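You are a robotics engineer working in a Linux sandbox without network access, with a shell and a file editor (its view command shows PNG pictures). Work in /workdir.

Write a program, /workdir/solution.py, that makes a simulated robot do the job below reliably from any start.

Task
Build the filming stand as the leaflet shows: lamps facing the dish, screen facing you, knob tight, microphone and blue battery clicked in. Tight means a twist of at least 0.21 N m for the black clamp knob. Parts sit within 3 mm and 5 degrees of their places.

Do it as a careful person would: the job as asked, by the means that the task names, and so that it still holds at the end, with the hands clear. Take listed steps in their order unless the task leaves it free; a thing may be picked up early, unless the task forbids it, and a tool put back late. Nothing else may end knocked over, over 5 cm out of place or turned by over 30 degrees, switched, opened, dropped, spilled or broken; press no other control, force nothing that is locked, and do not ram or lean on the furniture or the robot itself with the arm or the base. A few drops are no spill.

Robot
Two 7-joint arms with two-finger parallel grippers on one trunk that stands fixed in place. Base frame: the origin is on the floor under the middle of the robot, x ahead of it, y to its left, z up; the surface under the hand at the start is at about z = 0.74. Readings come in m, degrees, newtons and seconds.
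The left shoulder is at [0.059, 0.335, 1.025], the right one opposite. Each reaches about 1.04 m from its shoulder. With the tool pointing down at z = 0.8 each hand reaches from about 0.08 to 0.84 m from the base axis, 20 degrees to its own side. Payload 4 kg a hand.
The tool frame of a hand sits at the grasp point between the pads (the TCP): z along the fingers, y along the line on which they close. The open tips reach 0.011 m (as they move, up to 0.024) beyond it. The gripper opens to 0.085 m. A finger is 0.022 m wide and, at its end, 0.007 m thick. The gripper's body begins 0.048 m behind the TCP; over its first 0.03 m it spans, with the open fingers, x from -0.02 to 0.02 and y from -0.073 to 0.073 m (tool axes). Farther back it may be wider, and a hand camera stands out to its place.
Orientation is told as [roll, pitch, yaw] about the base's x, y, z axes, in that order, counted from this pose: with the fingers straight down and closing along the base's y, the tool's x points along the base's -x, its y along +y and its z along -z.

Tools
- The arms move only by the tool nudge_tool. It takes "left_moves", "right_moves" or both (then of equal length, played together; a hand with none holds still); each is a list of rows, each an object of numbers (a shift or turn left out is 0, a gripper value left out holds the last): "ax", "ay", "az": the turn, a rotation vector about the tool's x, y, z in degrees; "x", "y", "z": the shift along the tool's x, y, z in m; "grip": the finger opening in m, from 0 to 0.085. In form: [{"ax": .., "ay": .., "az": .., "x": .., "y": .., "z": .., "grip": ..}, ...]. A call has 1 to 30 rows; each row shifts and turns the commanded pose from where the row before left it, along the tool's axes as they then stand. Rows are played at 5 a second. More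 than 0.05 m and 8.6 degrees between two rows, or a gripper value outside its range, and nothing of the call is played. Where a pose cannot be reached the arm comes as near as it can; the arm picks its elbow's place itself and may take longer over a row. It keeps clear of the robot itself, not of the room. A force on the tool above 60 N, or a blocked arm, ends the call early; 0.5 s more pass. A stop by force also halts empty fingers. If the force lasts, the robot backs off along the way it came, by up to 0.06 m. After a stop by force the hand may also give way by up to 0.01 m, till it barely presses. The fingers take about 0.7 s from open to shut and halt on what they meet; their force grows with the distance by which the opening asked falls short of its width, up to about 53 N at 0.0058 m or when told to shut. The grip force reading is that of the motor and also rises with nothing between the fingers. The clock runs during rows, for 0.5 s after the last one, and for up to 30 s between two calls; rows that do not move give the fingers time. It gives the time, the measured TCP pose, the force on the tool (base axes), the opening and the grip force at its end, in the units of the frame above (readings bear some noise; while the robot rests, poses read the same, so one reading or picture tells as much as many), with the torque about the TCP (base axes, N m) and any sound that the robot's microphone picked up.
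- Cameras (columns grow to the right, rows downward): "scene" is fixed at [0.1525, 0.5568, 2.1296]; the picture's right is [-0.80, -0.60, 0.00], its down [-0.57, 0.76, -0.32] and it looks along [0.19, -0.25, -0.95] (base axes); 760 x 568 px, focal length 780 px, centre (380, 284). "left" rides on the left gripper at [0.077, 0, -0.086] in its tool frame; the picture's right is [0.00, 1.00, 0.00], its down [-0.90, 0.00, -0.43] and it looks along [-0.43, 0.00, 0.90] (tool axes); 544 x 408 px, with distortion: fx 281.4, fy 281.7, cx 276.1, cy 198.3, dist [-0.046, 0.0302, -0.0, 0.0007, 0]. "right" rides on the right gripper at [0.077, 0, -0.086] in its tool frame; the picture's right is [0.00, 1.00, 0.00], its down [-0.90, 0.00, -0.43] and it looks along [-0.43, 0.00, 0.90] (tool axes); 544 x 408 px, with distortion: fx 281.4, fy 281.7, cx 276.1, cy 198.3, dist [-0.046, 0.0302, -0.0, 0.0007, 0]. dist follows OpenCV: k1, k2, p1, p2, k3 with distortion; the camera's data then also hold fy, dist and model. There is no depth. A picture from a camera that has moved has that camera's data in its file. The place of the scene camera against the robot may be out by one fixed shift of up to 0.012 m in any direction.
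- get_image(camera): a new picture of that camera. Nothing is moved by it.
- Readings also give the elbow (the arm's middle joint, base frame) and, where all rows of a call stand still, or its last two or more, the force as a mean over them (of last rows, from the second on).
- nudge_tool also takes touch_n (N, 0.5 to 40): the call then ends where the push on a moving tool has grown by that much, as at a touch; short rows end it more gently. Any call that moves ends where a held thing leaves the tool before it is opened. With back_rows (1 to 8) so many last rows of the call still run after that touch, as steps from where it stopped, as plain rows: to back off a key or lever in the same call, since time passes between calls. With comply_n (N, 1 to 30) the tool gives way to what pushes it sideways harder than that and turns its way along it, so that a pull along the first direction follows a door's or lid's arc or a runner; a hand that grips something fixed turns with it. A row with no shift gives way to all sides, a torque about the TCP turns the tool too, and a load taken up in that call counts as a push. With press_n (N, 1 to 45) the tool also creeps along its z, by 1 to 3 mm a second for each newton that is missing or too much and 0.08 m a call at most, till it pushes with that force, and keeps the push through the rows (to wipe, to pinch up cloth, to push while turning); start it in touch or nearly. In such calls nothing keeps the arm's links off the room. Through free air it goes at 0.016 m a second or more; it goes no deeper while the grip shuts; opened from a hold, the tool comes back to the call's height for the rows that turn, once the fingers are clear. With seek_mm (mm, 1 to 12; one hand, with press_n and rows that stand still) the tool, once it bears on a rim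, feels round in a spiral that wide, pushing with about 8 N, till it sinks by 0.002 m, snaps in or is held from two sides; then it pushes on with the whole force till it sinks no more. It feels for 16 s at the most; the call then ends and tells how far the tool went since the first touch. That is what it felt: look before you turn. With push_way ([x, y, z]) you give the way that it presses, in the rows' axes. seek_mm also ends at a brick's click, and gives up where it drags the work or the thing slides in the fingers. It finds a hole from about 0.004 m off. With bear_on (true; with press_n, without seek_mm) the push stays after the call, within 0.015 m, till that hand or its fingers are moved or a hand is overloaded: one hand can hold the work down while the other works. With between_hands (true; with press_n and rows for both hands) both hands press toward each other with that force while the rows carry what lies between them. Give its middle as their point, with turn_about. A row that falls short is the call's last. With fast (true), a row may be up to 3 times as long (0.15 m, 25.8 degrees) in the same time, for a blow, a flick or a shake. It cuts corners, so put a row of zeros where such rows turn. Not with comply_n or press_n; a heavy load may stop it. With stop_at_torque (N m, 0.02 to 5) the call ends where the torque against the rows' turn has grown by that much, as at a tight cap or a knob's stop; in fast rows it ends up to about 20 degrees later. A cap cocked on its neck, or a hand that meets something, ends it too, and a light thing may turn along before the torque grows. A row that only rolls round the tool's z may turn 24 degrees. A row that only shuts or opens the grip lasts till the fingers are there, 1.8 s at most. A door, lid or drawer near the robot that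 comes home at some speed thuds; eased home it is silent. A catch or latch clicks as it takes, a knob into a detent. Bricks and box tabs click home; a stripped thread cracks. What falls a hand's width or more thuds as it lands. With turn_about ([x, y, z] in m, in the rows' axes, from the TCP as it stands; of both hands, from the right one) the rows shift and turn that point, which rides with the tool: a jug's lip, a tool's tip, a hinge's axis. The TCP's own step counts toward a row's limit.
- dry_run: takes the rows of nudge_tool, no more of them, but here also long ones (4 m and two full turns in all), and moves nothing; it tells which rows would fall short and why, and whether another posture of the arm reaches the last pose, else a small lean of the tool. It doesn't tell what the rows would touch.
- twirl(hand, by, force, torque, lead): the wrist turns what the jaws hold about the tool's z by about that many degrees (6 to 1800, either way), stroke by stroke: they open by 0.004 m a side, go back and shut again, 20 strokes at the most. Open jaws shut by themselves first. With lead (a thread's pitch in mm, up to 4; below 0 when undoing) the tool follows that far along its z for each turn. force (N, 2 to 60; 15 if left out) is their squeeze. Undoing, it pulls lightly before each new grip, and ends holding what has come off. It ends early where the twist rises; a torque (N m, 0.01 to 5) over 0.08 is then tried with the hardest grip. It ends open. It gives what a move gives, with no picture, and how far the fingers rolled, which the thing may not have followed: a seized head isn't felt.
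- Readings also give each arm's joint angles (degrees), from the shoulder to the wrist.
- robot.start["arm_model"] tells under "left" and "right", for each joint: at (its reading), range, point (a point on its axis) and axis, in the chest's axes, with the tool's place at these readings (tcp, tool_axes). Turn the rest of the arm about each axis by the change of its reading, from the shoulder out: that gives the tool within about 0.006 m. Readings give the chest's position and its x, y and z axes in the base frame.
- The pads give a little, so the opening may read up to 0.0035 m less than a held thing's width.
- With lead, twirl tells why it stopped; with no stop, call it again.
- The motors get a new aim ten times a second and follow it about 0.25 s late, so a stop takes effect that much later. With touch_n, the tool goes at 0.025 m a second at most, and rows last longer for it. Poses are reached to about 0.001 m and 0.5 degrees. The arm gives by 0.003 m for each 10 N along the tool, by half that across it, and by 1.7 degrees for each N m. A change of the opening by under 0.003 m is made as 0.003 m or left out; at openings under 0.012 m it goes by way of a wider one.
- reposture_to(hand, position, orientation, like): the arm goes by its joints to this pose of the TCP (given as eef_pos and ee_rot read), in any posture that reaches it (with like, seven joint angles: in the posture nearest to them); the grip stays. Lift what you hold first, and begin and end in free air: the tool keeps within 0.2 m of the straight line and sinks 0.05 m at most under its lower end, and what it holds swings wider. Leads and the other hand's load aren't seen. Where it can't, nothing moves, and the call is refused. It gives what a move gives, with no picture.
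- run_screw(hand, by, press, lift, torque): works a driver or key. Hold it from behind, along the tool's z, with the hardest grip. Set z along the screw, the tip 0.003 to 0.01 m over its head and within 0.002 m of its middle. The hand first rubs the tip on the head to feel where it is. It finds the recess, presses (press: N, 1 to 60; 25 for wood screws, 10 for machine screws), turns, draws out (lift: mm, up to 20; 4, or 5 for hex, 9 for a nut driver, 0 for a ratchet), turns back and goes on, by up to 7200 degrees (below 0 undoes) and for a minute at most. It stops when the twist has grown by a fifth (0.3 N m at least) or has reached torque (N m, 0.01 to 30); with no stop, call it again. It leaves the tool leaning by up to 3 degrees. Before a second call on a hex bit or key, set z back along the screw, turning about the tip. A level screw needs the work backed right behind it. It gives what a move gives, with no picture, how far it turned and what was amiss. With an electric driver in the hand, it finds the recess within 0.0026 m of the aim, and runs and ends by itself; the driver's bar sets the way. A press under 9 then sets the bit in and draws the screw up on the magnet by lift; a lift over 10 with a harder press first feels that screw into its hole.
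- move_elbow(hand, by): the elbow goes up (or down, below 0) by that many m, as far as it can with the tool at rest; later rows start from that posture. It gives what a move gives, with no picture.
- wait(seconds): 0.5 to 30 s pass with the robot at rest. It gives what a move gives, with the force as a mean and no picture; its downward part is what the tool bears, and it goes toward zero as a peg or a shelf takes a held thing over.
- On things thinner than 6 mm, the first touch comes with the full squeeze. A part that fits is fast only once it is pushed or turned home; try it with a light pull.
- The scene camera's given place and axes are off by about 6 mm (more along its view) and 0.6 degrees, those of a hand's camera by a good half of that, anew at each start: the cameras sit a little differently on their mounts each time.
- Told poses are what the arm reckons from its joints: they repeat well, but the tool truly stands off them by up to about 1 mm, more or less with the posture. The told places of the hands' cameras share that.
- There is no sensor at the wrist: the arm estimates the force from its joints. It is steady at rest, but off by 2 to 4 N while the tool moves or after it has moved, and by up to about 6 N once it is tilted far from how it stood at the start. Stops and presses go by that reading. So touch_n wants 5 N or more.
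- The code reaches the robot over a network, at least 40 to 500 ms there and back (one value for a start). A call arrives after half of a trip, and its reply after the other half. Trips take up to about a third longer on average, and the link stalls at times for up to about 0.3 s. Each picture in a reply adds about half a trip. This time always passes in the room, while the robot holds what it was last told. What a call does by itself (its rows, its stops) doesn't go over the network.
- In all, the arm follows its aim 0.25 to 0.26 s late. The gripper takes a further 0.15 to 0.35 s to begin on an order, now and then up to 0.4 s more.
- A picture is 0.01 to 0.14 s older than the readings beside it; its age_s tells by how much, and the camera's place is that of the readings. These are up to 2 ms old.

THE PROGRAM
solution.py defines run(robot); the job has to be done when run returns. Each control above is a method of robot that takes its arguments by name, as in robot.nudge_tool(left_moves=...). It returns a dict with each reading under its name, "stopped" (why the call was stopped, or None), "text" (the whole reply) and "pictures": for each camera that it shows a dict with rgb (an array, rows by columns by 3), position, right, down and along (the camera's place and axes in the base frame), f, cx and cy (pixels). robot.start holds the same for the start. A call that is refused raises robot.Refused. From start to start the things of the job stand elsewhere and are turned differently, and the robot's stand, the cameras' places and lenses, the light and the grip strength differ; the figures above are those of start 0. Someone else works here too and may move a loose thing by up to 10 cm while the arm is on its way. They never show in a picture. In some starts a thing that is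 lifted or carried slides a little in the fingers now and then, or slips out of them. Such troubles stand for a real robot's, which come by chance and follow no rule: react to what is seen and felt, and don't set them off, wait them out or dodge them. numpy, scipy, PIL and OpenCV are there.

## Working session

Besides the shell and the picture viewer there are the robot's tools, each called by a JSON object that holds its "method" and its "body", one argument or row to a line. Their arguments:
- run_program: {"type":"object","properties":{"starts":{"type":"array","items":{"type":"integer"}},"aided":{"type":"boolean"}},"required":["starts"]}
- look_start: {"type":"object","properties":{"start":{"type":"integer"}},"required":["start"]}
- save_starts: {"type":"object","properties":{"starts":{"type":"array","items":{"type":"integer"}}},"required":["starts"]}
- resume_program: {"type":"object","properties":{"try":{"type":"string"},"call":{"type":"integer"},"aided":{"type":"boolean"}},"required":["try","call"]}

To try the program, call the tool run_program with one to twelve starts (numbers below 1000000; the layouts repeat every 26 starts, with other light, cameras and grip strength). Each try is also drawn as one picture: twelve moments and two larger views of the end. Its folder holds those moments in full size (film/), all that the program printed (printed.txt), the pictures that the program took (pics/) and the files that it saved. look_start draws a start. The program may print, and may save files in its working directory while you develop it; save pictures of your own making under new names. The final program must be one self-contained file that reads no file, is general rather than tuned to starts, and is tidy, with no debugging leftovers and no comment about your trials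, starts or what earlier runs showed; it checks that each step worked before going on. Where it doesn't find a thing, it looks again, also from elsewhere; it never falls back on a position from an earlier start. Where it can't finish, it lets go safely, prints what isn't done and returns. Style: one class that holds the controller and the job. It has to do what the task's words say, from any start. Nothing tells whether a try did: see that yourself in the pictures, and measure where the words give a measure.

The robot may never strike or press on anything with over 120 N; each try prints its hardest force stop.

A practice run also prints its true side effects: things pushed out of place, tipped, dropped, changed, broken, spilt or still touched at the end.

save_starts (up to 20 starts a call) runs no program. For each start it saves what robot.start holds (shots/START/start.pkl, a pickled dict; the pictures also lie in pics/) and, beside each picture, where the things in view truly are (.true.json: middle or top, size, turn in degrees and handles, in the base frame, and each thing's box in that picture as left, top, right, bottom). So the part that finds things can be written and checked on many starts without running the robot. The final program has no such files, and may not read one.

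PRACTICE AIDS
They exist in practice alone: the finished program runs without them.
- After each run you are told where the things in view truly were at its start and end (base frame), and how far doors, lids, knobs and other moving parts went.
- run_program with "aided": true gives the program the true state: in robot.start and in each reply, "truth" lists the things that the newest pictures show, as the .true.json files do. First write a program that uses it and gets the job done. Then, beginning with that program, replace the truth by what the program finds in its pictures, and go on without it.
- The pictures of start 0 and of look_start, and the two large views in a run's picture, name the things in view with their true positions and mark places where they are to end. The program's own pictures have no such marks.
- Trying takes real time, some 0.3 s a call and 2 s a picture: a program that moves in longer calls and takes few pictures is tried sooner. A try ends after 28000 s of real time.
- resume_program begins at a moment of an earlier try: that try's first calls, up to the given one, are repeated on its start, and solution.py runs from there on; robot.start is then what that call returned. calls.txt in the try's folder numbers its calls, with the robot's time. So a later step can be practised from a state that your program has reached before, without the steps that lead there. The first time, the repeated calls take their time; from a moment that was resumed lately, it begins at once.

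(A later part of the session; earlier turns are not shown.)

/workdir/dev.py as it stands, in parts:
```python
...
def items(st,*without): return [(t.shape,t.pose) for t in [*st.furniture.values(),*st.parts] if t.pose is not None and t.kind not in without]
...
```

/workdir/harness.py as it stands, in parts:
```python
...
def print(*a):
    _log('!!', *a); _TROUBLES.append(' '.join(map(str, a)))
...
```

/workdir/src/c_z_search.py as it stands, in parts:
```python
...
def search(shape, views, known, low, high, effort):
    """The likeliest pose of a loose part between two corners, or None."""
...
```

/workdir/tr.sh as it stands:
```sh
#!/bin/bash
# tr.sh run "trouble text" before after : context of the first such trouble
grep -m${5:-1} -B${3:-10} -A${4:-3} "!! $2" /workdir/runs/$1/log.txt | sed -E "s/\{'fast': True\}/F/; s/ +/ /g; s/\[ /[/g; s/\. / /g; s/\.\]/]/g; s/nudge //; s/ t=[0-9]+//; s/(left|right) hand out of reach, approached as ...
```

{"method": "run_program", "body": {
  "starts": [183,185,187,189,190,191,192,194,196,201,203,205]
}}

```text
start 183: the program ran to its end; ended at 1471 s after 706 calls; force stops 0; side effects: none; picture: runs/045_start183/film.png
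truly, at the start (base frame, m): camera stand base middle [0.433, 0.077, 0.772], turned 7.0 degrees; small tasting dish middle [0.347, 0.257, 0.763], turned 82.0 degrees; white reflector card middle [0.519, 0.468, 0.79], turned -94.0 degrees; blue monitor middle [0.508, 0.314, 0.807], turned -94.0 degrees; white power bank middle [0.681, 0.346, 0.75], turned 89.0 degrees; square column middle [0.6, 0.493, 0.843], turned -94.0 degrees; red boom middle [0.437, 0.429, 0.766], turned -175.0 degrees; small black camera middle [0.442, -0.183, 0.773], turned 171.0 degrees; orange windshield middle [0.504, -0.41, 0.762], turned 34.0 degrees; lamp stalk middle [0.595, 0.408, 0.795], turned -94.0 degrees; grey lamp head middle [0.33, -0.17, 0.775], turned -5.0 degrees; yellow lamp battery middle [0.479, -0.048, 0.746], turned 1.0 degrees; lamp diffuser middle [0.593, -0.13, 0.781], turned -90.0 degrees; lamp stalk middle [0.591, 0.348, 0.795], turned -94.0 degrees; grey lamp head middle [0.364, -0.23, 0.775], turned 162.0 degrees; yellow lamp battery middle [0.62, -0.193, 0.77], turned -105.0 degrees
truly, at the end (base frame, m): camera stand base middle [0.472, 0.101, 0.772], turned -91.0 degrees; small tasting dish middle [0.442, 0.101, 0.768], turned -3.0 degrees; white reflector card middle [0.498, 0.102, 0.795], turned -91.0 degrees; blue monitor middle [0.545, 0.178, 0.812], turned -91.0 degrees; white power bank middle [0.543, 0.022, 0.797], turned 89.0 degrees; square column middle [0.541, 0.101, 0.848], turned -91.0 degrees; red boom middle [0.508, 0.102, 0.917], turned -91.0 degrees; small black camera middle [0.44, 0.104, 0.929], turned 89.0 degrees; orange windshield middle [0.587, 0.102, 0.973], turned 143.0 degrees; lamp stalk middle [0.44, 0.002, 0.8], turned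 -91.0 degrees; grey lamp head middle [0.442, 0.198, 0.85], turned -1.0 degrees; yellow lamp battery middle [0.44, 0.0, 0.873], turned 0.0 degrees; lamp diffuser middle [0.442, 0.186, 0.86], turned -1.0 degrees; grey lamp head middle [0.44, 0.005, 0.85], turned 179.0 degrees; yellow lamp battery middle [0.443, 0.204, 0.873], turned 179.0 degrees; lamp diffuser middle [0.441, 0.018, 0.86], turned -1.0 degrees
blue battery: the blue battery did not click
The filming stand is built.
troubles=2 calls=706 t=1471 real=2264 cpu=139

start 185: the program ran to its end; ended at 1690 s after 702 calls; force stops 0; side effects: none; picture: runs/045_start185/film.png
truly, at the start (base frame, m): camera stand base middle [0.668, 0.08, 0.772], turned -90.0 degrees; small tasting dish middle [0.487, 0.265, 0.763], turned -64.0 degrees; white reflector card middle [0.668, 0.465, 0.79], turned -90.0 degrees; blue monitor middle [0.668, 0.31, 0.807], turned -90.0 degrees; white power bank middle [0.802, 0.561, 0.782], turned -31.0 degrees; square column middle [0.748, 0.495, 0.843], turned -90.0 degrees; red boom middle [0.582, 0.437, 0.766], turned -14.0 degrees; small black camera middle [0.615, -0.449, 0.76], turned 156.0 degrees; orange windshield middle [0.564, -0.455, 0.759], turned -169.0 degrees; lamp stalk middle [0.748, 0.41, 0.795], turned -90.0 degrees; grey lamp head middle [0.552, -0.104, 0.775], turned -128.0 degrees; yellow lamp battery middle [0.783, -0.408, 0.76], turned -58.0 degrees; lamp diffuser middle [0.734, -0.134, 0.781], turned -86.0 degrees; lamp stalk middle [0.748, 0.35, 0.795], turned -90.0 degrees; grey lamp head middle [0.449, -0.292, 0.77], turned -118.0 degrees; yellow lamp battery middle [0.487, -0.185, 0.77], turned -149.0 degrees
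truly, at the end (base frame, m): camera stand base middle [0.548, 0.076, 0.772], turned -90.0 degrees; small tasting dish middle [0.518, 0.076, 0.768], turned 11.0 degrees; white reflector card middle [0.574, 0.076, 0.795], turned -90.0 degrees; blue monitor middle [0.62, 0.153, 0.812], turned -90.0 degrees; white power bank middle [0.62, -0.003, 0.797], turned -90.0 degrees; square column middle [0.618, 0.076, 0.848], turned -90.0 degrees; red boom middle [0.584, 0.077, 0.917], turned -90.0 degrees; small black camera middle [0.517, 0.078, 0.929], turned 90.0 degrees; orange windshield middle [0.663, 0.077, 0.973], turned 119.0 degrees; lamp stalk middle [0.518, -0.024, 0.8], turned -90.0 degrees; grey lamp head middle [0.519, 0.173, 0.85], turned 0.0 degrees; yellow lamp battery middle [0.518, -0.026, 0.873], turned 0.0 degrees; lamp diffuser middle [0.519, -0.009, 0.86], turned 179.0 degrees; grey lamp head middle [0.518, -0.021, 0.85], turned 179.0 degrees; yellow lamp battery middle [0.519, 0.177, 0.873], turned 180.0 degrees; lamp diffuser middle [0.519, 0.16, 0.86], turned -180.0 degrees
windshield: the windshield is not as it was
blue battery: the blue battery did not click
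The filming stand is built.
troubles=3 calls=702 t=1690 real=2544 cpu=188

start 187: the program ran to its end; ended at 1515 s after 661 calls; force stops 0; side effects: none; picture: runs/045_start187/film.png
truly, at the start (base frame, m): camera stand base middle [0.572, 0.072, 0.772], turned -92.0 degrees; small tasting dish middle [0.458, 0.259, 0.763], turned 65.0 degrees; white reflector card middle [0.568, 0.465, 0.79], turned -90.0 degrees; blue monitor middle [0.568, 0.31, 0.807], turned -90.0 degrees; white power bank middle [0.648, 0.275, 0.792], turned -90.0 degrees; square column middle [0.648, 0.495, 0.843], turned -90.0 degrees; red boom middle [0.466, 0.42, 0.766], turned -23.0 degrees; small black camera middle [0.352, -0.414, 0.766], turned -158.0 degrees; orange windshield middle [0.651, -0.288, 0.768], turned 170.0 degrees; lamp stalk middle [0.648, 0.41, 0.795], turned -90.0 degrees; grey lamp head middle [0.396, -0.127, 0.775], turned -179.0 degrees; yellow lamp battery middle [0.496, -0.428, 0.755], turned -95.0 degrees; lamp diffuser middle [0.636, -0.133, 0.781], turned -89.0 degrees; lamp stalk middle [0.648, 0.35, 0.795], turned -90.0 degrees; grey lamp head middle [0.582, -0.364, 0.775], turned -118.0 degrees; yellow lamp battery middle [0.593, -0.236, 0.77], turned -44.0 degrees
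truly, at the end (base frame, m): camera stand base middle [0.523, 0.078, 0.772], turned -90.0 degrees; small tasting dish middle [0.493, 0.079, 0.768], turned -2.0 degrees; white reflector card middle [0.549, 0.078, 0.795], turned -90.0 degrees; blue monitor middle [0.595, 0.156, 0.812], turned -90.0 degrees; white power bank middle [0.594, 0.0, 0.797], turned -90.0 degrees; square column middle [0.592, 0.078, 0.848], turned -90.0 degrees; red boom middle [0.559, 0.08, 0.917], turned -91.0 degrees; small black camera middle [0.491, 0.081, 0.929], turned 89.0 degrees; orange windshield middle [0.638, 0.08, 0.973], turned 151.0 degrees; lamp stalk middle [0.492, -0.021, 0.8], turned -90.0 degrees; grey lamp head middle [0.494, 0.175, 0.85], turned 0.0 degrees; yellow lamp battery middle [0.492, -0.023, 0.873], turned 179.0 degrees; lamp diffuser middle [0.492, -0.006, 0.86], turned -1.0 degrees; lamp stalk middle [0.494, 0.178, 0.8], turned -90.0 degrees; grey lamp head middle [0.492, -0.018, 0.85], turned 179.0 degrees; yellow lamp battery middle [0.495, 0.181, 0.873], turned -180.0 degrees
boom: the boom slipped out of the left hand
blue battery: the blue battery did not click
The filming stand is built.
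troubles=3 calls=661 t=1514 real=2368 cpu=152

start 189: the program ran to its end; ended at 1604 s after 761 calls; force stops 0; side effects: none; picture: runs/045_start189/film.png
truly, at the start (base frame, m): camera stand base middle [0.647, 0.043, 0.772], turned -90.0 degrees; small tasting dish middle [0.49, 0.232, 0.763], turned -94.0 degrees; white reflector card middle [0.668, 0.415, 0.79], turned -90.0 degrees; blue monitor middle [0.668, 0.26, 0.807], turned -90.0 degrees; white power bank middle [0.748, 0.225, 0.792], turned -90.0 degrees; square column middle [0.748, 0.445, 0.843], turned -90.0 degrees; red boom middle [0.542, 0.467, 0.766], turned 83.0 degrees; small black camera middle [0.617, -0.415, 0.774], turned -155.0 degrees; orange windshield middle [0.695, -0.438, 0.768], turned 19.0 degrees; lamp stalk middle [0.748, 0.36, 0.795], turned -90.0 degrees; grey lamp head middle [0.614, -0.207, 0.775], turned 101.0 degrees; yellow lamp battery middle [0.762, -0.301, 0.77], turned 78.0 degrees; lamp diffuser middle [0.735, -0.195, 0.781], turned -90.0 degrees; lamp stalk middle [0.748, 0.3, 0.795], turned -90.0 degrees; grey lamp head middle [0.477, -0.307, 0.775], turned 107.0 degrees; yellow lamp battery middle [0.779, -0.349, 0.77], turned 69.0 degrees
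truly, at the end (base frame, m): camera stand base middle [0.547, 0.027, 0.772], turned -90.0 degrees; small tasting dish middle [0.517, 0.027, 0.768], turned -165.0 degrees; white reflector card middle [0.575, 0.027, 0.795], turned -90.0 degrees; blue monitor middle [0.619, 0.105, 0.812], turned -90.0 degrees; white power bank middle [0.619, -0.052, 0.797], turned -90.0 degrees; square column middle [0.616, 0.026, 0.848], turned -90.0 degrees; red boom middle [0.583, 0.026, 0.917], turned -90.0 degrees; small black camera middle [0.515, 0.026, 0.929], turned -90.0 degrees; orange windshield middle [0.662, 0.025, 0.973], turned 167.0 degrees; grey lamp head middle [0.517, -0.069, 0.85], turned -180.0 degrees; yellow lamp battery middle [0.516, -0.074, 0.873], turned 0.0 degrees; lamp diffuser middle [0.517, -0.057, 0.86], turned -180.0 degrees; grey lamp head middle [0.518, 0.124, 0.85], turned 0.0 degrees; yellow lamp battery middle [0.518, 0.129, 0.873], turned -180.0 degrees; lamp diffuser middle [0.518, 0.112, 0.86], turned 0.0 degrees; black clamp knob middle [0.616, 0.026, 0.943], turned 83.0 degrees
windshield: the windshield does not show in its seat
windshield: the windshield is not home
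The filming stand is built.
troubles=3 calls=761 t=1604 real=2439 cpu=148

start 190: the program ran to its end; ended at 1528 s after 677 calls; force stops 0; side effects: none; picture: runs/045_start190/film.png
truly, at the start (base frame, m): camera stand base middle [0.567, -0.02, 0.772], turned -95.0 degrees; small tasting dish middle [0.424, 0.213, 0.763], turned 165.0 degrees; white reflector card middle [0.61, 0.365, 0.79], turned -91.0 degrees; blue monitor middle [0.608, 0.21, 0.807], turned -91.0 degrees; white power bank middle [0.751, 0.259, 0.782], turned 94.0 degrees; square column middle [0.69, 0.394, 0.843], turned -91.0 degrees; red boom middle [0.514, 0.323, 0.766], turned 179.0 degrees; small black camera middle [0.528, -0.333, 0.773], turned -75.0 degrees; orange windshield middle [0.641, -0.403, 0.768], turned -107.0 degrees; lamp stalk middle [0.689, 0.309, 0.795], turned -91.0 degrees; grey lamp head middle [0.562, -0.205, 0.775], turned 176.0 degrees; yellow lamp battery middle [0.417, -0.155, 0.76], turned 71.0 degrees; lamp diffuser middle [0.693, -0.23, 0.781], turned -90.0 degrees; lamp stalk middle [0.689, 0.249, 0.795], turned -91.0 degrees; grey lamp head middle [0.615, -0.528, 0.758], turned -13.0 degrees; yellow lamp battery middle [0.72, -0.533, 0.746], turned 170.0 degrees
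truly, at the end (base frame, m): camera stand base middle [0.526, -0.011, 0.772], turned -91.0 degrees; small tasting dish middle [0.496, -0.011, 0.768], turned -126.0 degrees; white reflector card middle [0.552, -0.011, 0.795], turned -91.0 degrees; blue monitor middle [0.599, 0.067, 0.812], turned -91.0 degrees; white power bank middle [0.597, -0.09, 0.797], turned 89.0 degrees; square column middle [0.595, -0.012, 0.848], turned -91.0 degrees; red boom middle [0.562, -0.012, 0.917], turned -91.0 degrees; small black camera middle [0.494, -0.011, 0.929], turned -91.0 degrees; orange windshield middle [0.64, -0.013, 0.973], turned -100.0 degrees; lamp stalk middle [0.495, -0.111, 0.8], turned -91.0 degrees; grey lamp head middle [0.497, 0.086, 0.85], turned 0.0 degrees; yellow lamp battery middle [0.497, 0.091, 0.873], turned 0.0 degrees; lamp diffuser middle [0.495, -0.095, 0.86], turned 0.0 degrees; lamp stalk middle [0.497, 0.089, 0.8], turned -90.0 degrees; grey lamp head middle [0.495, -0.108, 0.85], turned 180.0 degrees; yellow lamp battery middle [0.495, -0.112, 0.873], turned 0.0 degrees
right lamp: the head is not as it was
blue battery: the blue battery did not click
The filming stand is built.
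troubles=3 calls=677 t=1528 real=2278 cpu=123

start 191: the program ran to its end; ended at 1457 s after 693 calls; force stops 0; side effects: none; picture: runs/045_start191/film.png
truly, at the start (base frame, m): camera stand base middle [0.699, 0.078, 0.772], turned 2.0 degrees; small tasting dish middle [0.512, 0.27, 0.763], turned -174.0 degrees; white reflector card middle [0.71, 0.45, 0.79], turned -95.0 degrees; blue monitor middle [0.697, 0.295, 0.807], turned -95.0 degrees; white power bank middle [0.65, 0.273, 0.792], turned -113.0 degrees; square column middle [0.793, 0.473, 0.843], turned -95.0 degrees; red boom middle [0.534, 0.455, 0.766], turned 151.0 degrees; small black camera middle [0.577, -0.441, 0.76], turned 20.0 degrees; orange windshield middle [0.647, -0.121, 0.768], turned -84.0 degrees; lamp stalk middle [0.785, 0.388, 0.795], turned -95.0 degrees; grey lamp head middle [0.536, -0.105, 0.775], turned -5.0 degrees; yellow lamp battery middle [0.676, -0.05, 0.746], turned -1.0 degrees; lamp diffuser middle [0.784, -0.134, 0.781], turned -91.0 degrees; lamp stalk middle [0.78, 0.328, 0.795], turned -95.0 degrees; grey lamp head middle [0.62, -0.2, 0.775], turned -114.0 degrees; yellow lamp battery middle [0.564, -0.21, 0.77], turned -50.0 degrees
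truly, at the end (base frame, m): camera stand base middle [0.611, 0.083, 0.772], turned -89.0 degrees; small tasting dish middle [0.582, 0.083, 0.768], turned 118.0 degrees; white reflector card middle [0.635, 0.083, 0.795], turned -89.0 degrees; blue monitor middle [0.682, 0.162, 0.812], turned -89.0 degrees; white power bank middle [0.684, 0.006, 0.797], turned -90.0 degrees; square column middle [0.68, 0.084, 0.848], turned -89.0 degrees; red boom middle [0.647, 0.084, 0.917], turned -89.0 degrees; small black camera middle [0.58, 0.082, 0.929], turned 91.0 degrees; orange windshield middle [0.725, 0.085, 0.973], turned -82.0 degrees; grey lamp head middle [0.58, 0.18, 0.85], turned 2.0 degrees; yellow lamp battery middle [0.583, -0.019, 0.873], turned 179.0 degrees; lamp diffuser middle [0.582, -0.002, 0.86], turned 0.0 degrees; grey lamp head middle [0.582, -0.014, 0.85], turned 180.0 degrees; yellow lamp battery middle [0.58, 0.185, 0.873], turned -178.0 degrees; lamp diffuser middle [0.58, 0.167, 0.86], turned 2.0 degrees; black clamp knob middle [0.679, 0.084, 0.943], turned -174.0 degrees
blue battery: the blue battery did not click
The filming stand is built.
troubles=2 calls=693 t=1457 real=2211 cpu=127

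start 192: the program ran to its end; ended at 1328 s after 577 calls; force stops 0; side effects: none; picture: runs/045_start192/film.png
truly, at the start (base frame, m): camera stand base middle [0.505, -0.007, 0.772], turned 171.0 degrees; small tasting dish middle [0.423, 0.19, 0.763], turned -90.0 degrees; white reflector card middle [0.568, 0.365, 0.79], turned -90.0 degrees; blue monitor middle [0.568, 0.21, 0.807], turned -90.0 degrees; white power bank middle [0.498, 0.178, 0.792], turned 0.0 degrees; square column middle [0.648, 0.395, 0.843], turned -90.0 degrees; red boom middle [0.473, 0.323, 0.766], turned -180.0 degrees; small black camera middle [0.43, -0.307, 0.773], turned -147.0 degrees; orange windshield middle [0.622, -0.493, 0.768], turned 72.0 degrees; lamp stalk middle [0.648, 0.31, 0.795], turned -90.0 degrees; grey lamp head middle [0.724, -0.29, 0.771], turned 35.0 degrees; yellow lamp battery middle [0.444, -0.477, 0.77], turned 57.0 degrees; lamp diffuser middle [0.655, -0.243, 0.781], turned -92.0 degrees; lamp stalk middle [0.648, 0.25, 0.795], turned -90.0 degrees; grey lamp head middle [0.552, -0.278, 0.775], turned -19.0 degrees; yellow lamp battery middle [0.468, -0.19, 0.77], turned -17.0 degrees
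truly, at the end (base frame, m): camera stand base middle [0.504, -0.025, 0.772], turned -90.0 degrees; small tasting dish middle [0.474, -0.025, 0.768], turned -89.0 degrees; white reflector card middle [0.532, -0.025, 0.795], turned -90.0 degrees; blue monitor middle [0.575, 0.053, 0.812], turned -90.0 degrees; white power bank middle [0.577, -0.102, 0.797], turned 90.0 degrees; square column middle [0.573, -0.025, 0.848], turned -90.0 degrees; red boom middle [0.54, -0.025, 0.917], turned -90.0 degrees; small black camera middle [0.472, -0.026, 0.929], turned -90.0 degrees; orange windshield middle [0.619, -0.025, 0.973], turned 79.0 degrees; grey lamp head middle [0.475, -0.122, 0.85], turned -180.0 degrees; yellow lamp battery middle [0.474, 0.076, 0.873], turned -180.0 degrees; lamp diffuser middle [0.474, 0.06, 0.86], turned -180.0 degrees; grey lamp head middle [0.473, 0.072, 0.85], turned 0.0 degrees; yellow lamp battery middle [0.475, -0.126, 0.873], turned 0.0 degrees; lamp diffuser middle [0.474, -0.109, 0.86], turned -180.0 degrees; black clamp knob middle [0.573, -0.025, 0.943], turned -3.0 degrees
The filming stand is built.
troubles=1 calls=577 t=1328 real=2061 cpu=115

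start 194: the program ran to its end; ended at 1416 s after 539 calls; force stops 0; side effects: none; picture: runs/045_start194/film.png
truly, at the start (base frame, m): camera stand base middle [0.55, 0.032, 0.772], turned -88.0 degrees; small tasting dish middle [0.373, 0.168, 0.759], turned 24.0 degrees; white reflector card middle [0.568, 0.415, 0.79], turned -90.0 degrees; blue monitor middle [0.568, 0.26, 0.807], turned -90.0 degrees; white power bank middle [0.473, 0.221, 0.792], turned 86.0 degrees; square column middle [0.648, 0.445, 0.843], turned -90.0 degrees; red boom middle [0.492, 0.359, 0.766], turned -7.0 degrees; small black camera middle [0.492, -0.284, 0.773], turned 124.0 degrees; orange windshield middle [0.575, -0.482, 0.756], turned 16.0 degrees; lamp stalk middle [0.648, 0.36, 0.795], turned -90.0 degrees; grey lamp head middle [0.725, -0.389, 0.758], turned -74.0 degrees; yellow lamp battery middle [0.588, -0.2, 0.77], turned 104.0 degrees; lamp diffuser middle [0.643, -0.18, 0.781], turned -90.0 degrees; lamp stalk middle [0.648, 0.3, 0.795], turned -90.0 degrees; grey lamp head middle [0.355, -0.099, 0.765], turned -116.0 degrees; yellow lamp battery middle [0.397, -0.227, 0.77], turned -38.0 degrees
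truly, at the end (base frame, m): camera stand base middle [0.55, 0.032, 0.772], turned -88.0 degrees; small tasting dish middle [0.521, 0.03, 0.768], turned -45.0 degrees; white reflector card middle [0.578, 0.032, 0.795], turned -88.0 degrees; blue monitor middle [0.619, 0.112, 0.812], turned -88.0 degrees; white power bank middle [0.625, -0.044, 0.797], turned 92.0 degrees; square column middle [0.619, 0.034, 0.848], turned -88.0 degrees; red boom middle [0.586, 0.032, 0.917], turned -88.0 degrees; small black camera middle [0.519, 0.029, 0.929], turned 92.0 degrees; orange windshield middle [0.666, 0.035, 0.973], turned 110.0 degrees; grey lamp head middle [0.524, -0.066, 0.85], turned -179.0 degrees; yellow lamp battery middle [0.516, 0.132, 0.873], turned -178.0 degrees; lamp diffuser middle [0.524, -0.054, 0.86], turned -179.0 degrees; grey lamp head middle [0.517, 0.127, 0.85], turned 2.0 degrees; yellow lamp battery middle [0.524, -0.072, 0.873], turned -179.0 degrees; lamp diffuser middle [0.517, 0.114, 0.86], turned -178.0 degrees; black clamp knob middle [0.619, 0.033, 0.943], turned 2.0 degrees
The filming stand is built.
troubles=1 calls=539 t=1416 real=2154 cpu=107

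start 196: the program ran to its end; ended at 1354 s after 626 calls; force stops 0; side effects: none; picture: runs/045_start196/film.png
truly, at the start (base frame, m): camera stand base middle [0.592, 0.133, 0.772], turned -173.0 degrees; small tasting dish middle [0.406, 0.316, 0.759], turned 13.0 degrees; white reflector card middle [0.607, 0.509, 0.79], turned -88.0 degrees; blue monitor middle [0.614, 0.354, 0.807], turned -88.0 degrees; white power bank middle [0.529, 0.298, 0.792], turned -87.0 degrees; square column middle [0.686, 0.542, 0.843], turned -88.0 degrees; red boom middle [0.477, 0.473, 0.766], turned -94.0 degrees; small black camera middle [0.463, -0.063, 0.773], turned -88.0 degrees; orange windshield middle [0.553, -0.207, 0.768], turned 144.0 degrees; lamp stalk middle [0.689, 0.457, 0.795], turned -88.0 degrees; grey lamp head middle [0.52, -0.124, 0.775], turned -91.0 degrees; yellow lamp battery middle [0.779, -0.065, 0.746], turned 92.0 degrees; lamp diffuser middle [0.693, -0.08, 0.781], turned -90.0 degrees; lamp stalk middle [0.692, 0.397, 0.795], turned -88.0 degrees; grey lamp head middle [0.465, -0.362, 0.771], turned 132.0 degrees; yellow lamp battery middle [0.456, -0.18, 0.77], turned -13.0 degrees
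truly, at the end (base frame, m): camera stand base middle [0.52, 0.127, 0.772], turned -90.0 degrees; small tasting dish middle [0.49, 0.128, 0.768], turned -110.0 degrees; white reflector card middle [0.547, 0.127, 0.795], turned -90.0 degrees; blue monitor middle [0.592, 0.205, 0.812], turned -90.0 degrees; white power bank middle [0.592, 0.049, 0.797], turned -90.0 degrees; square column middle [0.59, 0.127, 0.848], turned -90.0 degrees; red boom middle [0.557, 0.126, 0.917], turned -90.0 degrees; small black camera middle [0.489, 0.126, 0.929], turned -90.0 degrees; orange windshield middle [0.635, 0.125, 0.973], turned 113.0 degrees; lamp stalk middle [0.49, 0.028, 0.8], turned -91.0 degrees; grey lamp head middle [0.491, 0.224, 0.85], turned 0.0 degrees; yellow lamp battery middle [0.49, 0.026, 0.873], turned -1.0 degrees; lamp diffuser middle [0.491, 0.043, 0.86], turned 178.0 degrees; grey lamp head middle [0.49, 0.031, 0.85], turned 178.0 degrees; yellow lamp battery middle [0.491, 0.229, 0.873], turned 0.0 degrees; lamp diffuser middle [0.491, 0.212, 0.86], turned 180.0 degrees
left lamp: the head slipped out of the left hand
the left hand did not arrive: stopped in row 1 (left hand): the held thing left the tool; the commanded pose i
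left lamp: the left hand did not arrive: stopped in row 3 (left hand): the held thing left the tool; the comma
The filming stand is built.
troubles=4 calls=626 t=1354 real=2045 cpu=127

start 201: the program ran to its end; ended at 1507 s after 599 calls; force stops 0; side effects: none; picture: runs/045_start201/film.png
truly, at the start (base frame, m): camera stand base middle [0.562, 0.094, 0.772], turned 179.0 degrees; small tasting dish middle [0.516, 0.285, 0.763], turned 16.0 degrees; white reflector card middle [0.616, 0.47, 0.79], turned -94.0 degrees; blue monitor middle [0.605, 0.315, 0.807], turned -94.0 degrees; white power bank middle [0.734, 0.433, 0.792], turned 84.0 degrees; square column middle [0.698, 0.494, 0.843], turned -94.0 degrees; red boom middle [0.518, 0.434, 0.766], turned 176.0 degrees; small black camera middle [0.766, -0.386, 0.764], turned -149.0 degrees; orange windshield middle [0.679, -0.367, 0.768], turned 48.0 degrees; lamp stalk middle [0.692, 0.409, 0.795], turned -94.0 degrees; grey lamp head middle [0.537, -0.077, 0.775], turned -133.0 degrees; yellow lamp battery middle [0.467, -0.193, 0.77], turned -128.0 degrees; lamp diffuser middle [0.693, -0.13, 0.781], turned -90.0 degrees; lamp stalk middle [0.688, 0.349, 0.795], turned -94.0 degrees; grey lamp head middle [0.408, -0.07, 0.772], turned -10.0 degrees; yellow lamp battery middle [0.483, -0.24, 0.77], turned -70.0 degrees
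truly, at the end (base frame, m): camera stand base middle [0.522, 0.088, 0.772], turned -90.0 degrees; small tasting dish middle [0.492, 0.088, 0.768], turned -36.0 degrees; white reflector card middle [0.548, 0.088, 0.795], turned -90.0 degrees; blue monitor middle [0.594, 0.166, 0.812], turned -90.0 degrees; white power bank middle [0.594, 0.01, 0.797], turned 90.0 degrees; square column middle [0.592, 0.088, 0.848], turned -90.0 degrees; red boom middle [0.558, 0.088, 0.917], turned -90.0 degrees; small black camera middle [0.491, 0.088, 0.929], turned -90.0 degrees; orange windshield middle [0.637, 0.088, 0.973], turned 176.0 degrees; grey lamp head middle [0.492, -0.009, 0.85], turned 179.0 degrees; yellow lamp battery middle [0.493, 0.189, 0.873], turned 180.0 degrees; lamp diffuser middle [0.492, 0.004, 0.86], turned -1.0 degrees; lamp stalk middle [0.492, -0.012, 0.8], turned -90.0 degrees; grey lamp head middle [0.492, 0.185, 0.85], turned 0.0 degrees; yellow lamp battery middle [0.492, -0.013, 0.873], turned -1.0 degrees; lamp diffuser middle [0.492, 0.172, 0.86], turned 180.0 degrees
The filming stand is built.
troubles=1 calls=599 t=1506 real=2355 cpu=124

start 203: the program ran to its end; ended at 1486 s after 666 calls; force stops 0; side effects: none; picture: runs/045_start203/film.png
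truly, at the start (base frame, m): camera stand base middle [0.512, 0.024, 0.772], turned -92.0 degrees; small tasting dish middle [0.386, 0.232, 0.763], turned -171.0 degrees; white reflector card middle [0.568, 0.415, 0.79], turned -90.0 degrees; blue monitor middle [0.568, 0.26, 0.807], turned -90.0 degrees; white power bank middle [0.754, 0.29, 0.75], turned -127.0 degrees; square column middle [0.648, 0.445, 0.843], turned -90.0 degrees; red boom middle [0.473, 0.373, 0.766], turned -180.0 degrees; small black camera middle [0.541, -0.234, 0.774], turned -59.0 degrees; orange windshield middle [0.671, -0.482, 0.755], turned -12.0 degrees; lamp stalk middle [0.648, 0.36, 0.795], turned -90.0 degrees; grey lamp head middle [0.406, -0.155, 0.775], turned -33.0 degrees; yellow lamp battery middle [0.734, -0.214, 0.746], turned 118.0 degrees; lamp diffuser middle [0.643, -0.18, 0.781], turned -90.0 degrees; lamp stalk middle [0.648, 0.3, 0.795], turned -90.0 degrees; grey lamp head middle [0.585, -0.462, 0.771], turned -144.0 degrees; yellow lamp battery middle [0.424, -0.276, 0.77], turned -43.0 degrees
truly, at the end (base frame, m): camera stand base middle [0.512, 0.024, 0.772], turned -92.0 degrees; small tasting dish middle [0.483, 0.026, 0.768], turned 128.0 degrees; white reflector card middle [0.54, 0.023, 0.795], turned -92.0 degrees; blue monitor middle [0.588, 0.099, 0.812], turned -92.0 degrees; white power bank middle [0.581, -0.056, 0.797], turned 87.0 degrees; square column middle [0.582, 0.021, 0.848], turned -92.0 degrees; red boom middle [0.548, 0.023, 0.917], turned -92.0 degrees; small black camera middle [0.481, 0.025, 0.929], turned -93.0 degrees; orange windshield middle [0.627, 0.02, 0.973], turned -34.0 degrees; lamp stalk middle [0.478, -0.075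, 0.8], turned -92.0 degrees; grey lamp head middle [0.486, 0.122, 0.85], turned -3.0 degrees; yellow lamp battery middle [0.477, -0.076, 0.873], turned -2.0 degrees; lamp diffuser middle [0.479, -0.059, 0.86], turned -3.0 degrees; lamp stalk middle [0.486, 0.125, 0.8], turned -92.0 degrees; grey lamp head middle [0.478, -0.071, 0.85], turned 177.0 degrees; yellow lamp battery middle [0.487, 0.127, 0.873], turned -3.0 degrees
blue battery: the blue battery did not click
The filming stand is built.
troubles=2 calls=666 t=1486 real=2328 cpu=123

start 205: the program ran to its end; ended at 1652 s after 688 calls; force stops 0; side effects: none; picture: runs/045_start205/film.png
truly, at the start (base frame, m): camera stand base middle [0.668, -0.02, 0.772], turned -90.0 degrees; small tasting dish middle [0.5, 0.138, 0.763], turned 98.0 degrees; white reflector card middle [0.664, 0.361, 0.79], turned -92.0 degrees; blue monitor middle [0.658, 0.207, 0.807], turned -92.0 degrees; white power bank middle [0.837, 0.36, 0.755], turned -48.0 degrees; square column middle [0.745, 0.389, 0.843], turned -92.0 degrees; red boom middle [0.567, 0.322, 0.766], turned 178.0 degrees; small black camera middle [0.867, -0.311, 0.76], turned 90.0 degrees; orange windshield middle [0.461, -0.15, 0.758], turned 127.0 degrees; lamp stalk middle [0.742, 0.304, 0.795], turned -92.0 degrees; grey lamp head middle [0.532, -0.186, 0.775], turned 28.0 degrees; yellow lamp battery middle [0.628, -0.209, 0.77], turned 180.0 degrees; lamp diffuser middle [0.745, -0.224, 0.781], turned -90.0 degrees; lamp stalk middle [0.739, 0.244, 0.795], turned -92.0 degrees; grey lamp head middle [0.456, -0.41, 0.771], turned -170.0 degrees; yellow lamp battery middle [0.476, -0.524, 0.755], turned 159.0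 degrees
truly, at the end (base frame, m): camera stand base middle [0.59, -0.023, 0.772], turned -89.0 degrees; small tasting dish middle [0.561, -0.023, 0.768], turned 25.0 degrees; white reflector card middle [0.616, -0.023, 0.795], turned -89.0 degrees; blue monitor middle [0.661, 0.056, 0.812], turned -89.0 degrees; white power bank middle [0.663, -0.101, 0.797], turned -89.0 degrees; square column middle [0.66, -0.023, 0.848], turned -89.0 degrees; red boom middle [0.626, -0.024, 0.917], turned -89.0 degrees; small black camera middle [0.559, -0.024, 0.929], turned -89.0 degrees; orange windshield middle [0.705, -0.023, 0.973], turned 62.0 degrees; grey lamp head middle [0.56, 0.074, 0.85], turned 1.0 degrees; yellow lamp battery middle [0.56, 0.079, 0.873], turned -179.0 degrees; lamp diffuser middle [0.561, -0.109, 0.86], turned 0.0 degrees; grey lamp head middle [0.561, -0.121, 0.85], turned 180.0 degrees; yellow lamp battery middle [0.562, -0.126, 0.873], turned 0.0 degrees; lamp diffuser middle [0.56, 0.061, 0.86], turned -179.0 degrees; black clamp knob middle [0.659, -0.023, 0.943], turned -59.0 degrees
base: the base is not as it was
The filming stand is built.
troubles=2 calls=688 t=1652 real=2426 cpu=145
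```

```bash
cd /workdir && ./tr.sh 045_start196 "left lamp: the head slipped" 8 22 | cut -c1-175
```

```text
 #228 l n=10 F p=[519.4 -123.4 829.9] r=[0 0 179] F=[-0.6 0.5 0 ] w=84.7 g=0 q=[64 64 54 56 -48 79 -20] 
 #229 move_ l n=0 {'by': 0.3} p=[519.6 -123.8 830.2] r=[0 0 179] F=[0.6 -0.7 1 ] w=84.7 g=0 q=[49 57 11 55 -10 69 -38] : row 1
 ~ 0230_057_reach_round_head d=[-0.9 -0.2 -0 ][-0 -0 0.1] due=782 e=0.68 c=0.89
 #231 l n=3 p=[519.1 -122.7 827.6] r=[0 0 179] F=[1.3 -0.2 0.8] w=78.0 g=0 q=[49 57 11 55 -10 68 -38] 
 #232 l n=10 {t8} p=[519.1 -122.8 788.8] r=[0 0 179] F=[-1.3 0.7 0.3] w=78.0 g=0 q=[49 60 11 57 -11 64 -38] 
#233 l n=2 p=[519.2 -122.9 789.3] r=[0 0 179] F=[-1.8 0.7 0.1] w=56.0 g=43 q=[49 60 11 57 -11 64 -38] 
#234 l n=4 p=[519.7 -123.4 797.3] r=[0 0 179] F=[0.1 0.4 -1.2] w=56.0 g=43 q=[49 59 11 57 -10 65 -38] 
#235 l n=3 p=[519.3 -123.3 819.9] r=[0 0 179] F=[-0.3 1.1 -0.7] w=49.3 g=2 q=[49 58 11 56 -10 68 -38] 
!! left lamp: the head slipped out of the left hand
> free_hand left
 #236 l n=4 p=[519.1 -123.3 822.4] r=[-0 0 179] F=[0.9 -0.7 0.7] w=0.0 g=18 q=[49 57 11 55 -10 68 -38] STOP stopped in row 1 (left hand): the held thing left the tool; the com
!! the left hand did not arrive: stopped in row 1 (left hand): the held thing left the tool; the commanded pose is now the measured one
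> free_hand right
> find_again head@[519.4 -123.4 780.6][0.1 -0.1 -91 ]
 #237 l n=17 F p=[518.8 -123.1 890.4] r=[-0 0 179] F=[-1.3 -1.1 -0.1] w=0.0 g=35 q=[49 54 12 50 -9 77 -39] STOP stopped in row 3 (left hand): the held thing left the tool; the
!! left lamp: the left hand did not arrive: stopped in row 3 (left hand): the held thing left the tool; the commanded pose is now the measured one
> free_hand left
#238 l n=14 F p=[409.9 659.7 1069.9] r=[-0 -0 90] F=[0 0.6 0.1] w=0.0 g=36 q=[-67 28 -40 71 18 86 119] 
> free_hand right
> find_base_again
 #239 l n=2 p=[410 659.5 1069.9] r=[-0 -0 90] F=[0 0.5 0.2] w=85.1 g=0 q=[-66 28 -40 72 18 86 119] 
 #240 l n=9 F p=[597.2 263.3 956.5] r=[0 35 60] F=[1 -1.3 3.2] w=85.1 g=0 q=[-24 59 -47 52 6 94 110] 
 #241 move_ l n=0 {'by': 0.3} p=[597 263 956.5] r=[0 35 60] F=[1.9 0 1.8] w=85.1 g=0 q=[-16 53 -19 53 -14 95 122] : row 1
 #243 l n=4 F p=[574.7 221.7 984.5] r=[12 20 90] F=[0.4 -1.8 1.3] w=85.1 g=0 q=[4 40 7 64 -24 90 97] 
 #245 l n=5 F p=[540.9 91.8 1002.3] r=[-0 -10 120] F=[-0.2 -0.5 -0.6] w=85.1 g=0 q=[50 44 48 59 -24 94 50] 
 #246 move_ l n=0 {'by': 0.3} p=[541.5 91.6 1002.4] r=[0 -10 120] F=[0.8 -2.2 -0.7] w=85.1 g=0 q=[35 40 14 58 -3 91 36] : row 1
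 ~ 0247_058_find_base_again_base d=[1.6 -0.4 0 ][-0 0 0] due=4036 e=0.61 c=0.85
 ~ 0247_059_find_base_again_base d=[-0.1 -0 0.1][-0.1 0.1 -0 ] due=4064 e=0.61 c=0.86
 ~ 0247_060_find_base_again_base d=[0 0 0][-0 0 0] due=4083 e=0.61 c=0.85
 ~ 0247_061_find_base_again_base d=[-0.1 -0 0.1][-0.1 0.1 0 ] due=4114 e=0.61 c=0.85
 ~ 0247_062_see_trays_greytray d=[-0.6 -0.2 0 ][-0 -0 -0.1] due=3517 e=0.75 c=0.88
```

```bash
cd /workdir && awk '/^===== windshield/,/^===== blue/' runs/045_start189/log.txt | grep -v "fast\|repos\|move_" | sed -E 's/ q=\[[^]]*\]//; s/ +/ /g' | cut -c1-150 | head -75
```

```text
===== windshield after call 538 t=1150 real=1743
> plan_transfer windshield@[ 695.5 -438.7 750. ][-0. -0. 7.3]
< plan_transfer cpu=1.2 plan(cost=1.2 right grasp([-0. -4.4 29.3][180. -15. 90.] w=32 c=0.7) second=None)
> reach_round right windshield@[ 695.5 -438.7 750. ][ 0. 0. 171.2] grasp([-0. -4.4 29.3][180. -15. 90.] w=32 c=0.7)
 ~ 0541_188_reach_round_windshield d=[ 0.1 -0.2 -0. ][-0. 0. -0.1] due=206 e=0.76 c=0.93
 #542 t=1161 nudge r n=3 p=[ 696.4 -433.3 808.9] r=[ 0. 15. 81.] F=[0.3 0.2 1. ] w=54.4 g=0 
 #543 t=1163 nudge r n=8 {'touch_n': 8} p=[ 695.4 -434.7 779.2] r=[-0. 15. 81.] F=[1.5 2.6 0.3] w=54.4 g=0 
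#544 t=1166 nudge r n=2 p=[ 695.3 -434.7 779.4] r=[-0. 15. 81.] F=[1.6 2.6 0.3] w=21.2 g=14 
#545 t=1167 nudge r n=4 p=[ 696.1 -434.4 787.6] r=[-0. 15. 81.] F=[ 2.7 -0.5 0.6] w=21.2 g=14 
#546 t=1168 nudge r n=3 p=[ 696.3 -435.6 809.9] r=[-0. 15. 81.] F=[-0.7 -0.5 3.1] w=21.2 g=13 
> insert right windshield [662.2 26.6 954.9][ 1.1 -0.4 -75.4]
 > line_up right windshield [662.2 26.6 954.9][ 1.1 -0.4 -75.4]
 #547 t=1172 nudge r n=18 p=[ 629.4 18.7 1025.2] r=[ 0. 16. -165.] F=[0.8 1.1 1.4] w=21.2 g=14 
 ~ 0548_189_see_stand_base d=[ 0.1 -0.2 -0. ][-0. -0. 0.1] due=800 e=0.48 c=0.80
 ~ 0548_190_see_stand_microphone d=[0.2 0.2 0. ][-0.3 0. -0. ] due=156 e=0.73 c=0.86
 ~ 0548_191_see_held_windshield d=[ 0. -0.1 0. ][ 0. -0. -0.] due=112 e=0.33 c=0.58
 #549 t=1174 nudge r n=3 p=[ 658. 25.9 1025.8] r=[ 0. 16. -165.] F=[0.5 1.5 0.5] w=21.2 g=14 
 #550 t=1175 nudge r n=3 {'touch_n': 8} p=[ 657.7 25.4 1014.2] r=[ 0. 16. -165.] F=[-0.5 1.5 2. ] w=21.2 g=14 
 ~ 0551_192_see_stand_base d=[-0.1 -0.3 -0. ][-0. -0. 0.] due=856 e=0.49 c=0.78
 ~ 0551_193_see_stand_microphone d=[ 0.2 0.2 -0. ][-0.2 -0.1 -0. ] due=55 e=0.65 c=0.40
 > look_across right windshield
 ~ 0555_194_look_across_microphone d=[-0.2 -0.1 0. ][-0. -0. 0.] due=187 e=0.74 c=0.92
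 < look_across cpu=0.3 (.)
 ~ 0555_195_see_held_windshield d=[ 0.1 -0.1 0.3][-0.4 -0. 0. ] due=242 e=0.38 c=0.56
 #556 t=1188 nudge r n=2 p=[ 656.9 25.7 1015.4] r=[ 0. 16. -165.] F=[0.2 0.9 1.2] w=21.2 g=14 
 < line_up cpu=1.2 [658. 25.7 983.9][179.7 -16.2 14.7]
 > press_in right windshield [658. 25.7 983.9][179.7 -16.2 14.7] [-0.01 0. 1. ] 0.0000
 #557 t=1190 nudge r n=9 {'touch_n': 6} p=[ 658.1 25.3 1004.2] r=[ 0. 17. -165.] F=[-0.4 0.5 1.9] w=30.8 g=52 STOP stopped in row 5 (right hand): the 
 #558 t=1208 nudge r n=1 {'press_n': 10, 'seek_mm': 3, 'push_way': [-0.27, -0.0, 0.96]} p=[657.4 25.6 983.2] r=[ 0. 17. -165.] F=[ 2.3 2.4 10.7] w=31.
 < press_in cpu=0.0 True
#559 t=1210 nudge r n=2 p=[657.5 25.5 983.2] r=[ 0. 17. -165.] F=[-0.2 2.5 2.2] w=54.4 g=0 
#560 t=1211 nudge r n=3 p=[ 655.3 26.5 1015.8] r=[ 0. 16. -165.] F=[-1.3 2.1 0.5] w=54.4 g=0 
#561 t=1212 nudge r n=2 p=[ 657.3 25.1 1022.9] r=[ 0. 17. -165.] F=[0.4 2.9 1.1] w=54.4 g=0 
> see_seated right windshield@[661.8 26.7 954.3][ 1.6 -0. -74.8] windshield
 #562 t=1213 nudge r n=2 p=[ 657.1 25.6 1023.1] r=[ 0. 17. -165.] F=[-0.6 3.1 1.6] w=85.2 g=0 
 ~ 0563_196_see_stand_base d=[-0.3 0.1 -0. ][ 0. -0. -0.1] due=1001 e=0.50 c=0.81
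 ~ 0563_197_see_stand_microphone d=[13.4 3.9 -0. ][-1. 3.2 -0.6] due=107 e=0.32 c=0.56
 ~ 0563_198_seated_windshield d=[-0.1 0.2 -0.2][-0.4 -0.1 0. ] due=187 e=0.07 c=0.38
 ~ 0570_199_seated_windshield d=[-0.1 0. 0.2][ 0. -0.1 -0. ] due=423 e=0.08 c=0.51
!! windshield: the windshield does not show in its seat
> free_hand left
> free_hand right
> find_again windshield@[661.8 26.7 954.3][ 1.6 -0. -74.8]
 ~ 0581_200_see_trays_greytray d=[ 0. -0.1 -0. ][-0. -0. -0.1] due=4785 e=0.76 c=0.95
 ~ 0581_201_see_trays_beigetray d=[ 0.3 -0.4 -0. ][ 0. -0. 0.] due=1439 e=0.62 c=0.92
 > find_in windshield@[661.8 26.7 954.3][ 1.6 -0. -74.8] [4] [ 0.46 -0.17] [0.86 0.23]
> plan_transfer windshield@[661.6 25.5 954.6][ 0.7 0.2 -74.9]
< plan_transfer cpu=0.9 plan(cost=1.1 left grasp([ 3.3 0. 19.9][180. -15. 0.] w=32 c=0.7) second=None)
> reach_round left windshield@[661.6 25.5 954.6][ 0.7 -0. -60.1] grasp([ 3.3 0. 19.9][180. -15. 0.] w=32 c=0.7)
 ~ 0583_202_reach_round_windshield d=[-0.5 0.2 0.1][-0.1 -0.1 -0.2] due=196 e=0.74 c=0.95
 #584 t=1246 nudge l n=3 p=[ 663.6 22.4 1004.3] r=[ -0. 15. 120.] F=[ 0.7 -2.4 1. ] w=48.4 g=0 
 #585 t=1248 nudge l n=8 {'touch_n': 8} p=[662.8 23.3 974.5] r=[ -1. 15. 119.] F=[-0.1 -0.3 2.9] w=48.4 g=0 
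#586 t=1249 nudge l n=2 p=[662.8 23.3 974.5] r=[ -1. 15. 119.] F=[-0.1 -0.2 2.9] w=31.6 g=52 
#587 t=1251 nudge l n=4 p=[663.1 23.5 982. ] r=[ -1. 15. 119.] F=[-2.1 -0.9 1.5] w=31.6 g=52 
#588 t=1252 nudge l n=5 p=[ 661.9 24. 1019.6] r=[ -1. 15. 119.] F=[ 0.5 -0.4 1.4] w=31.6 g=53 
> insert left windshield [666.7 11.4 954.9][ 2.7 1.7 -30.8]
 > line_up left windshield [666.7 11.4 954.9][ 2.7 1.7 -30.8]
 #589 t=1255 nudge l n=10 p=[ 656.9 16.4 1019.4] r=[ -3. 13. 148.] F=[-0.5 -2.2 1.5] w=31.6 g=53 
 ~ 0590_203_see_stand_base d=[ 1. -0.1 -0. ][-0. 0. 0.1] due=774 e=0.40 c=0.70
 ~ 0590_204_see_stand_microphone d=[-0.4 0.1 -0. ][-0.2 -0. 0. ] due=184 e=0.22 c=0.24
 ~ 0590_205_see_held_windshield d=[ 0.6 -0. 0.3][-0.1 -1.6 0. ] due=291 e=0.63 c=0.70
 #591 t=1256 nudge l n=2 p=[ 669.6 5.2 1019. ] r=[ -2. 12. 148.] F=[-0.1 -2. 1.5] w=31.6 g=53 
 #592 t=1258 nudge l n=4 {'touch_n': 8} p=[ 669. 6.8 1004.7] r=[ -3. 12. 148.] F=[ 1. -1. 0.9] w=31.6 g=53 
 ~ 0593_206_see_stand_base d=[-0.2 -0.2 0. ][-0. -0. -0.] due=858 e=0.38 c=0.70
 ~ 0593_207_see_stand_microphone d=[-0. -0.6 0. ][ 0.1 -0.1 -0. ] due=92 e=0.27 c=0.01
 > look_across left windshield
 ~ 0597_208_look_across_microphone d=[-10.5 -1.6 -0.6][ 0. 0. -0.7] due=124 e=0.25 c=0.71
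 < look_across cpu=0.3 (.)
 ~ 0597_209_see_held_windshield d=[0.1 0.2 0.1][ 0. -0.4 -0. ] due=343 e=0.55 c=0.73
 #598 t=1272 nudge l n=2 p=[ 668.9 6.3 1004.9] r=[ -3. 11. 149.] F=[ 1.2 -0.7 1.7] w=31.6 g=53 
 < line_up cpu=1.2 [668.9 8. 974.1][-177.3 -11.2 -31.4]
 > press_in left windshield [668.9 8. 974.1][-177.3 -11.2 -31.4] [ 0. -0.06 1. ] 0.0000
 #599 t=1273 nudge l n=9 {'touch_n': 6} p=[669.5 6.3 997.1] r=[ -2. 12. 148.] F=[0.5 0.2 3.3] w=31.6 g=53 STOP stopped in row 5 (left hand): the force
 #600 t=1290 nudge l n=1 {'press_n': 10, 'seek_mm': 3, 'push_way': [-0.23, -0.0, 0.97]} p=[670.9 7.2 996.5] r=[ -3. 12. 150.] F=[ 0.1 -3.4 9.3] w=31.6
 #601 t=1292 nudge l n=7 {'touch_n': 11} p=[670.8 6.9 996.6] r=[ -3. 12. 148.] F=[-0.2 -0.4 0.8] w=31.6 g=53 STOP stopped in row 5 (left hand): the fo
```

```bash
cd /workdir && cat > tmp/standstats.py <<'E'
import re,glob,numpy as np,collections
rows=collections.defaultdict(list)
for f in sorted(glob.glob('runs/03[89]_*/log.txt')+glob.glob('runs/04[45]_*/log.txt')):
    step=''
    for l in open(f):
        if l.startswith('====='): step=l.split(' after')[0][6:]
        m=re.search(r'~ (\d+)_\d+_(see_stand|look_across)_(\w+) d=\[([^]]*)\]\[([^]]*)\] due=(\d+) e=([\d.]+) c=([\d.]+)',l)
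        if m:
            d=np.array(m[4].split(),float);r=np.array(m[5].split(),float);due,e,c=map(float,m.groups()[5:])
            if e>0.3 and (due>100 or m[2]=='look_across'): rows[m[2],m[3]].append((np.linalg.norm(d),np.linalg.norm(r),due,e,c,f.split('/')[1],m[1],step))
for k,v in sorted(rows.items()):
    d=np.array([x[0] for x in v]);print(k,len(v),np.percentile(d,[50,90,99,100]).round(1))
    for x in sorted(v,reverse=True):
        if x[0]>3.5: print('    d=%.1f r=%.1f due=%d e=%.2f c=%.2f %s #%s %s'%x)
E
python tmp/standstats.py
```

```text
('look_across', 'base') 349 [0.8 1.6 2.7 4.3]
    d=4.3 r=0.1 due=1297 e=0.39 c=0.98 039_start168 #0168 left stalk
    d=4.2 r=0.0 due=1330 e=0.46 c=0.81 038_start139 #0456 right stalk
('look_across', 'boom') 140 [0.8 1.6 2.3 2.6]
('look_across', 'camera') 68 [0.8 1.5 4.3 4.9]
    d=4.9 r=0.8 due=295 e=0.66 c=0.89 045_start185 #0673 blue battery
    d=4.0 r=0.1 due=365 e=0.51 c=0.88 038_start134 #0588 blue battery
('look_across', 'column') 48 [0.5 2.4 5.4 6.2]
    d=6.2 r=0.1 due=108 e=0.53 c=0.72 039_start165 #0455 boom
    d=4.6 r=0.1 due=76 e=0.56 c=0.91 045_start187 #0437 boom
    d=4.3 r=0.0 due=77 e=0.62 c=0.91 039_start170 #0425 boom
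    d=3.8 r=0.1 due=77 e=0.54 c=0.92 038_start141 #0391 boom
    d=3.6 r=0.0 due=77 e=0.60 c=0.93 045_start196 #0442 boom
('look_across', 'head') 195 [0.7 1.4 2.1 8. ]
    d=8.0 r=0.4 due=577 e=0.38 c=0.97 038_start139 #0571 right diffuser
    d=3.9 r=0.3 due=738 e=0.55 c=0.95 038_start139 #0543 left diffuser
('look_across', 'microphone') 59 [ 0.9  1.6  8.5 14.5]
    d=14.5 r=0.4 due=141 e=0.47 c=0.85 045_start189 #0611 windshield
    d=4.2 r=2.3 due=171 e=0.67 c=0.93 038_start134 #0543 windshield
    d=3.5 r=0.2 due=191 e=0.62 c=0.90 039_start165 #0568 windshield
('look_across', 'stalk') 55 [ 1.   7.1  9.2 10.2]
    d=10.2 r=0.5 due=31 e=0.35 c=0.91 044_start169 #0291 left lamp
    d=8.5 r=0.3 due=28 e=0.31 c=0.89 045_start191 #0315 right lamp
    d=8.3 r=0.4 due=44 e=0.32 c=0.86 045_start187 #0257 left lamp
    d=7.9 r=0.4 due=42 e=0.31 c=0.91 045_start194 #0206 left lamp
    d=7.8 r=0.2 due=51 e=0.35 c=0.93 038_start134 #0283 right lamp
    d=7.2 r=0.5 due=37 e=0.31 c=0.88 044_start169 #0330 right lamp
    d=7.0 r=0.4 due=34 e=0.34 c=0.92 038_start141 #0204 left lamp
    d=6.7 r=0.1 due=40 e=0.34 c=0.87 038_start145 #0301 left lamp
    d=6.5 r=0.0 due=29 e=0.33 c=0.90 044_start160 #0262 right lamp
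    d=6.5 r=0.1 due=46 e=0.38 c=0.78 044_start154 #0260 left lamp
    d=6.4 r=0.2 due=28 e=0.37 c=0.79 045_start196 #0274 left lamp
    d=6.4 r=0.3 due=30 e=0.32 c=0.91 044_start160 #0275 right lamp
    d=6.3 r=0.1 due=51 e=0.34 c=0.77 044_start169 #0304 left lamp
    d=5.9 r=0.1 due=66 e=0.34 c=0.93 045_start187 #0287 right lamp
    d=4.3 r=0.7 due=60 e=0.52 c=0.97 044_start155 #0285 right lamp
('see_stand', 'base') 2826 [0.3 0.9 2.4 5. ]
    d=5.0 r=0.1 due=1579 e=0.37 c=0.78 038_start139 #0365 power bank
    d=3.6 r=0.6 due=1448 e=0.49 c=0.69 038_start141 #0235 right lamp
('see_stand', 'boom') 411 [0.4 1.  1.5 2.1]
('see_stand', 'camera') 232 [0.6 1.3 2.1 2.4]
('see_stand', 'head') 578 [0.3 0.9 1.5 5.7]
    d=5.7 r=2.3 due=522 e=0.73 c=0.72 038_start139 #0537 left diffuser
    d=3.8 r=3.1 due=527 e=0.59 c=0.97 044_start171 #0397 right lamp battery
    d=3.5 r=1.4 due=680 e=0.58 c=0.88 038_start139 #0694 right lamp battery
('see_stand', 'microphone') 74 [ 0.4  1.  14.4 15.7]
    d=15.7 r=3.2 due=133 e=0.37 c=0.80 045_start189 #0618 windshield
    d=14.0 r=3.4 due=107 e=0.32 c=0.56 045_start189 #0563 windshield
('see_stand', 'stalk') 72 [0.4 1.2 3.  4.5]
    d=4.5 r=2.5 due=158 e=0.57 c=0.97 044_start171 #0268 right lamp
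```

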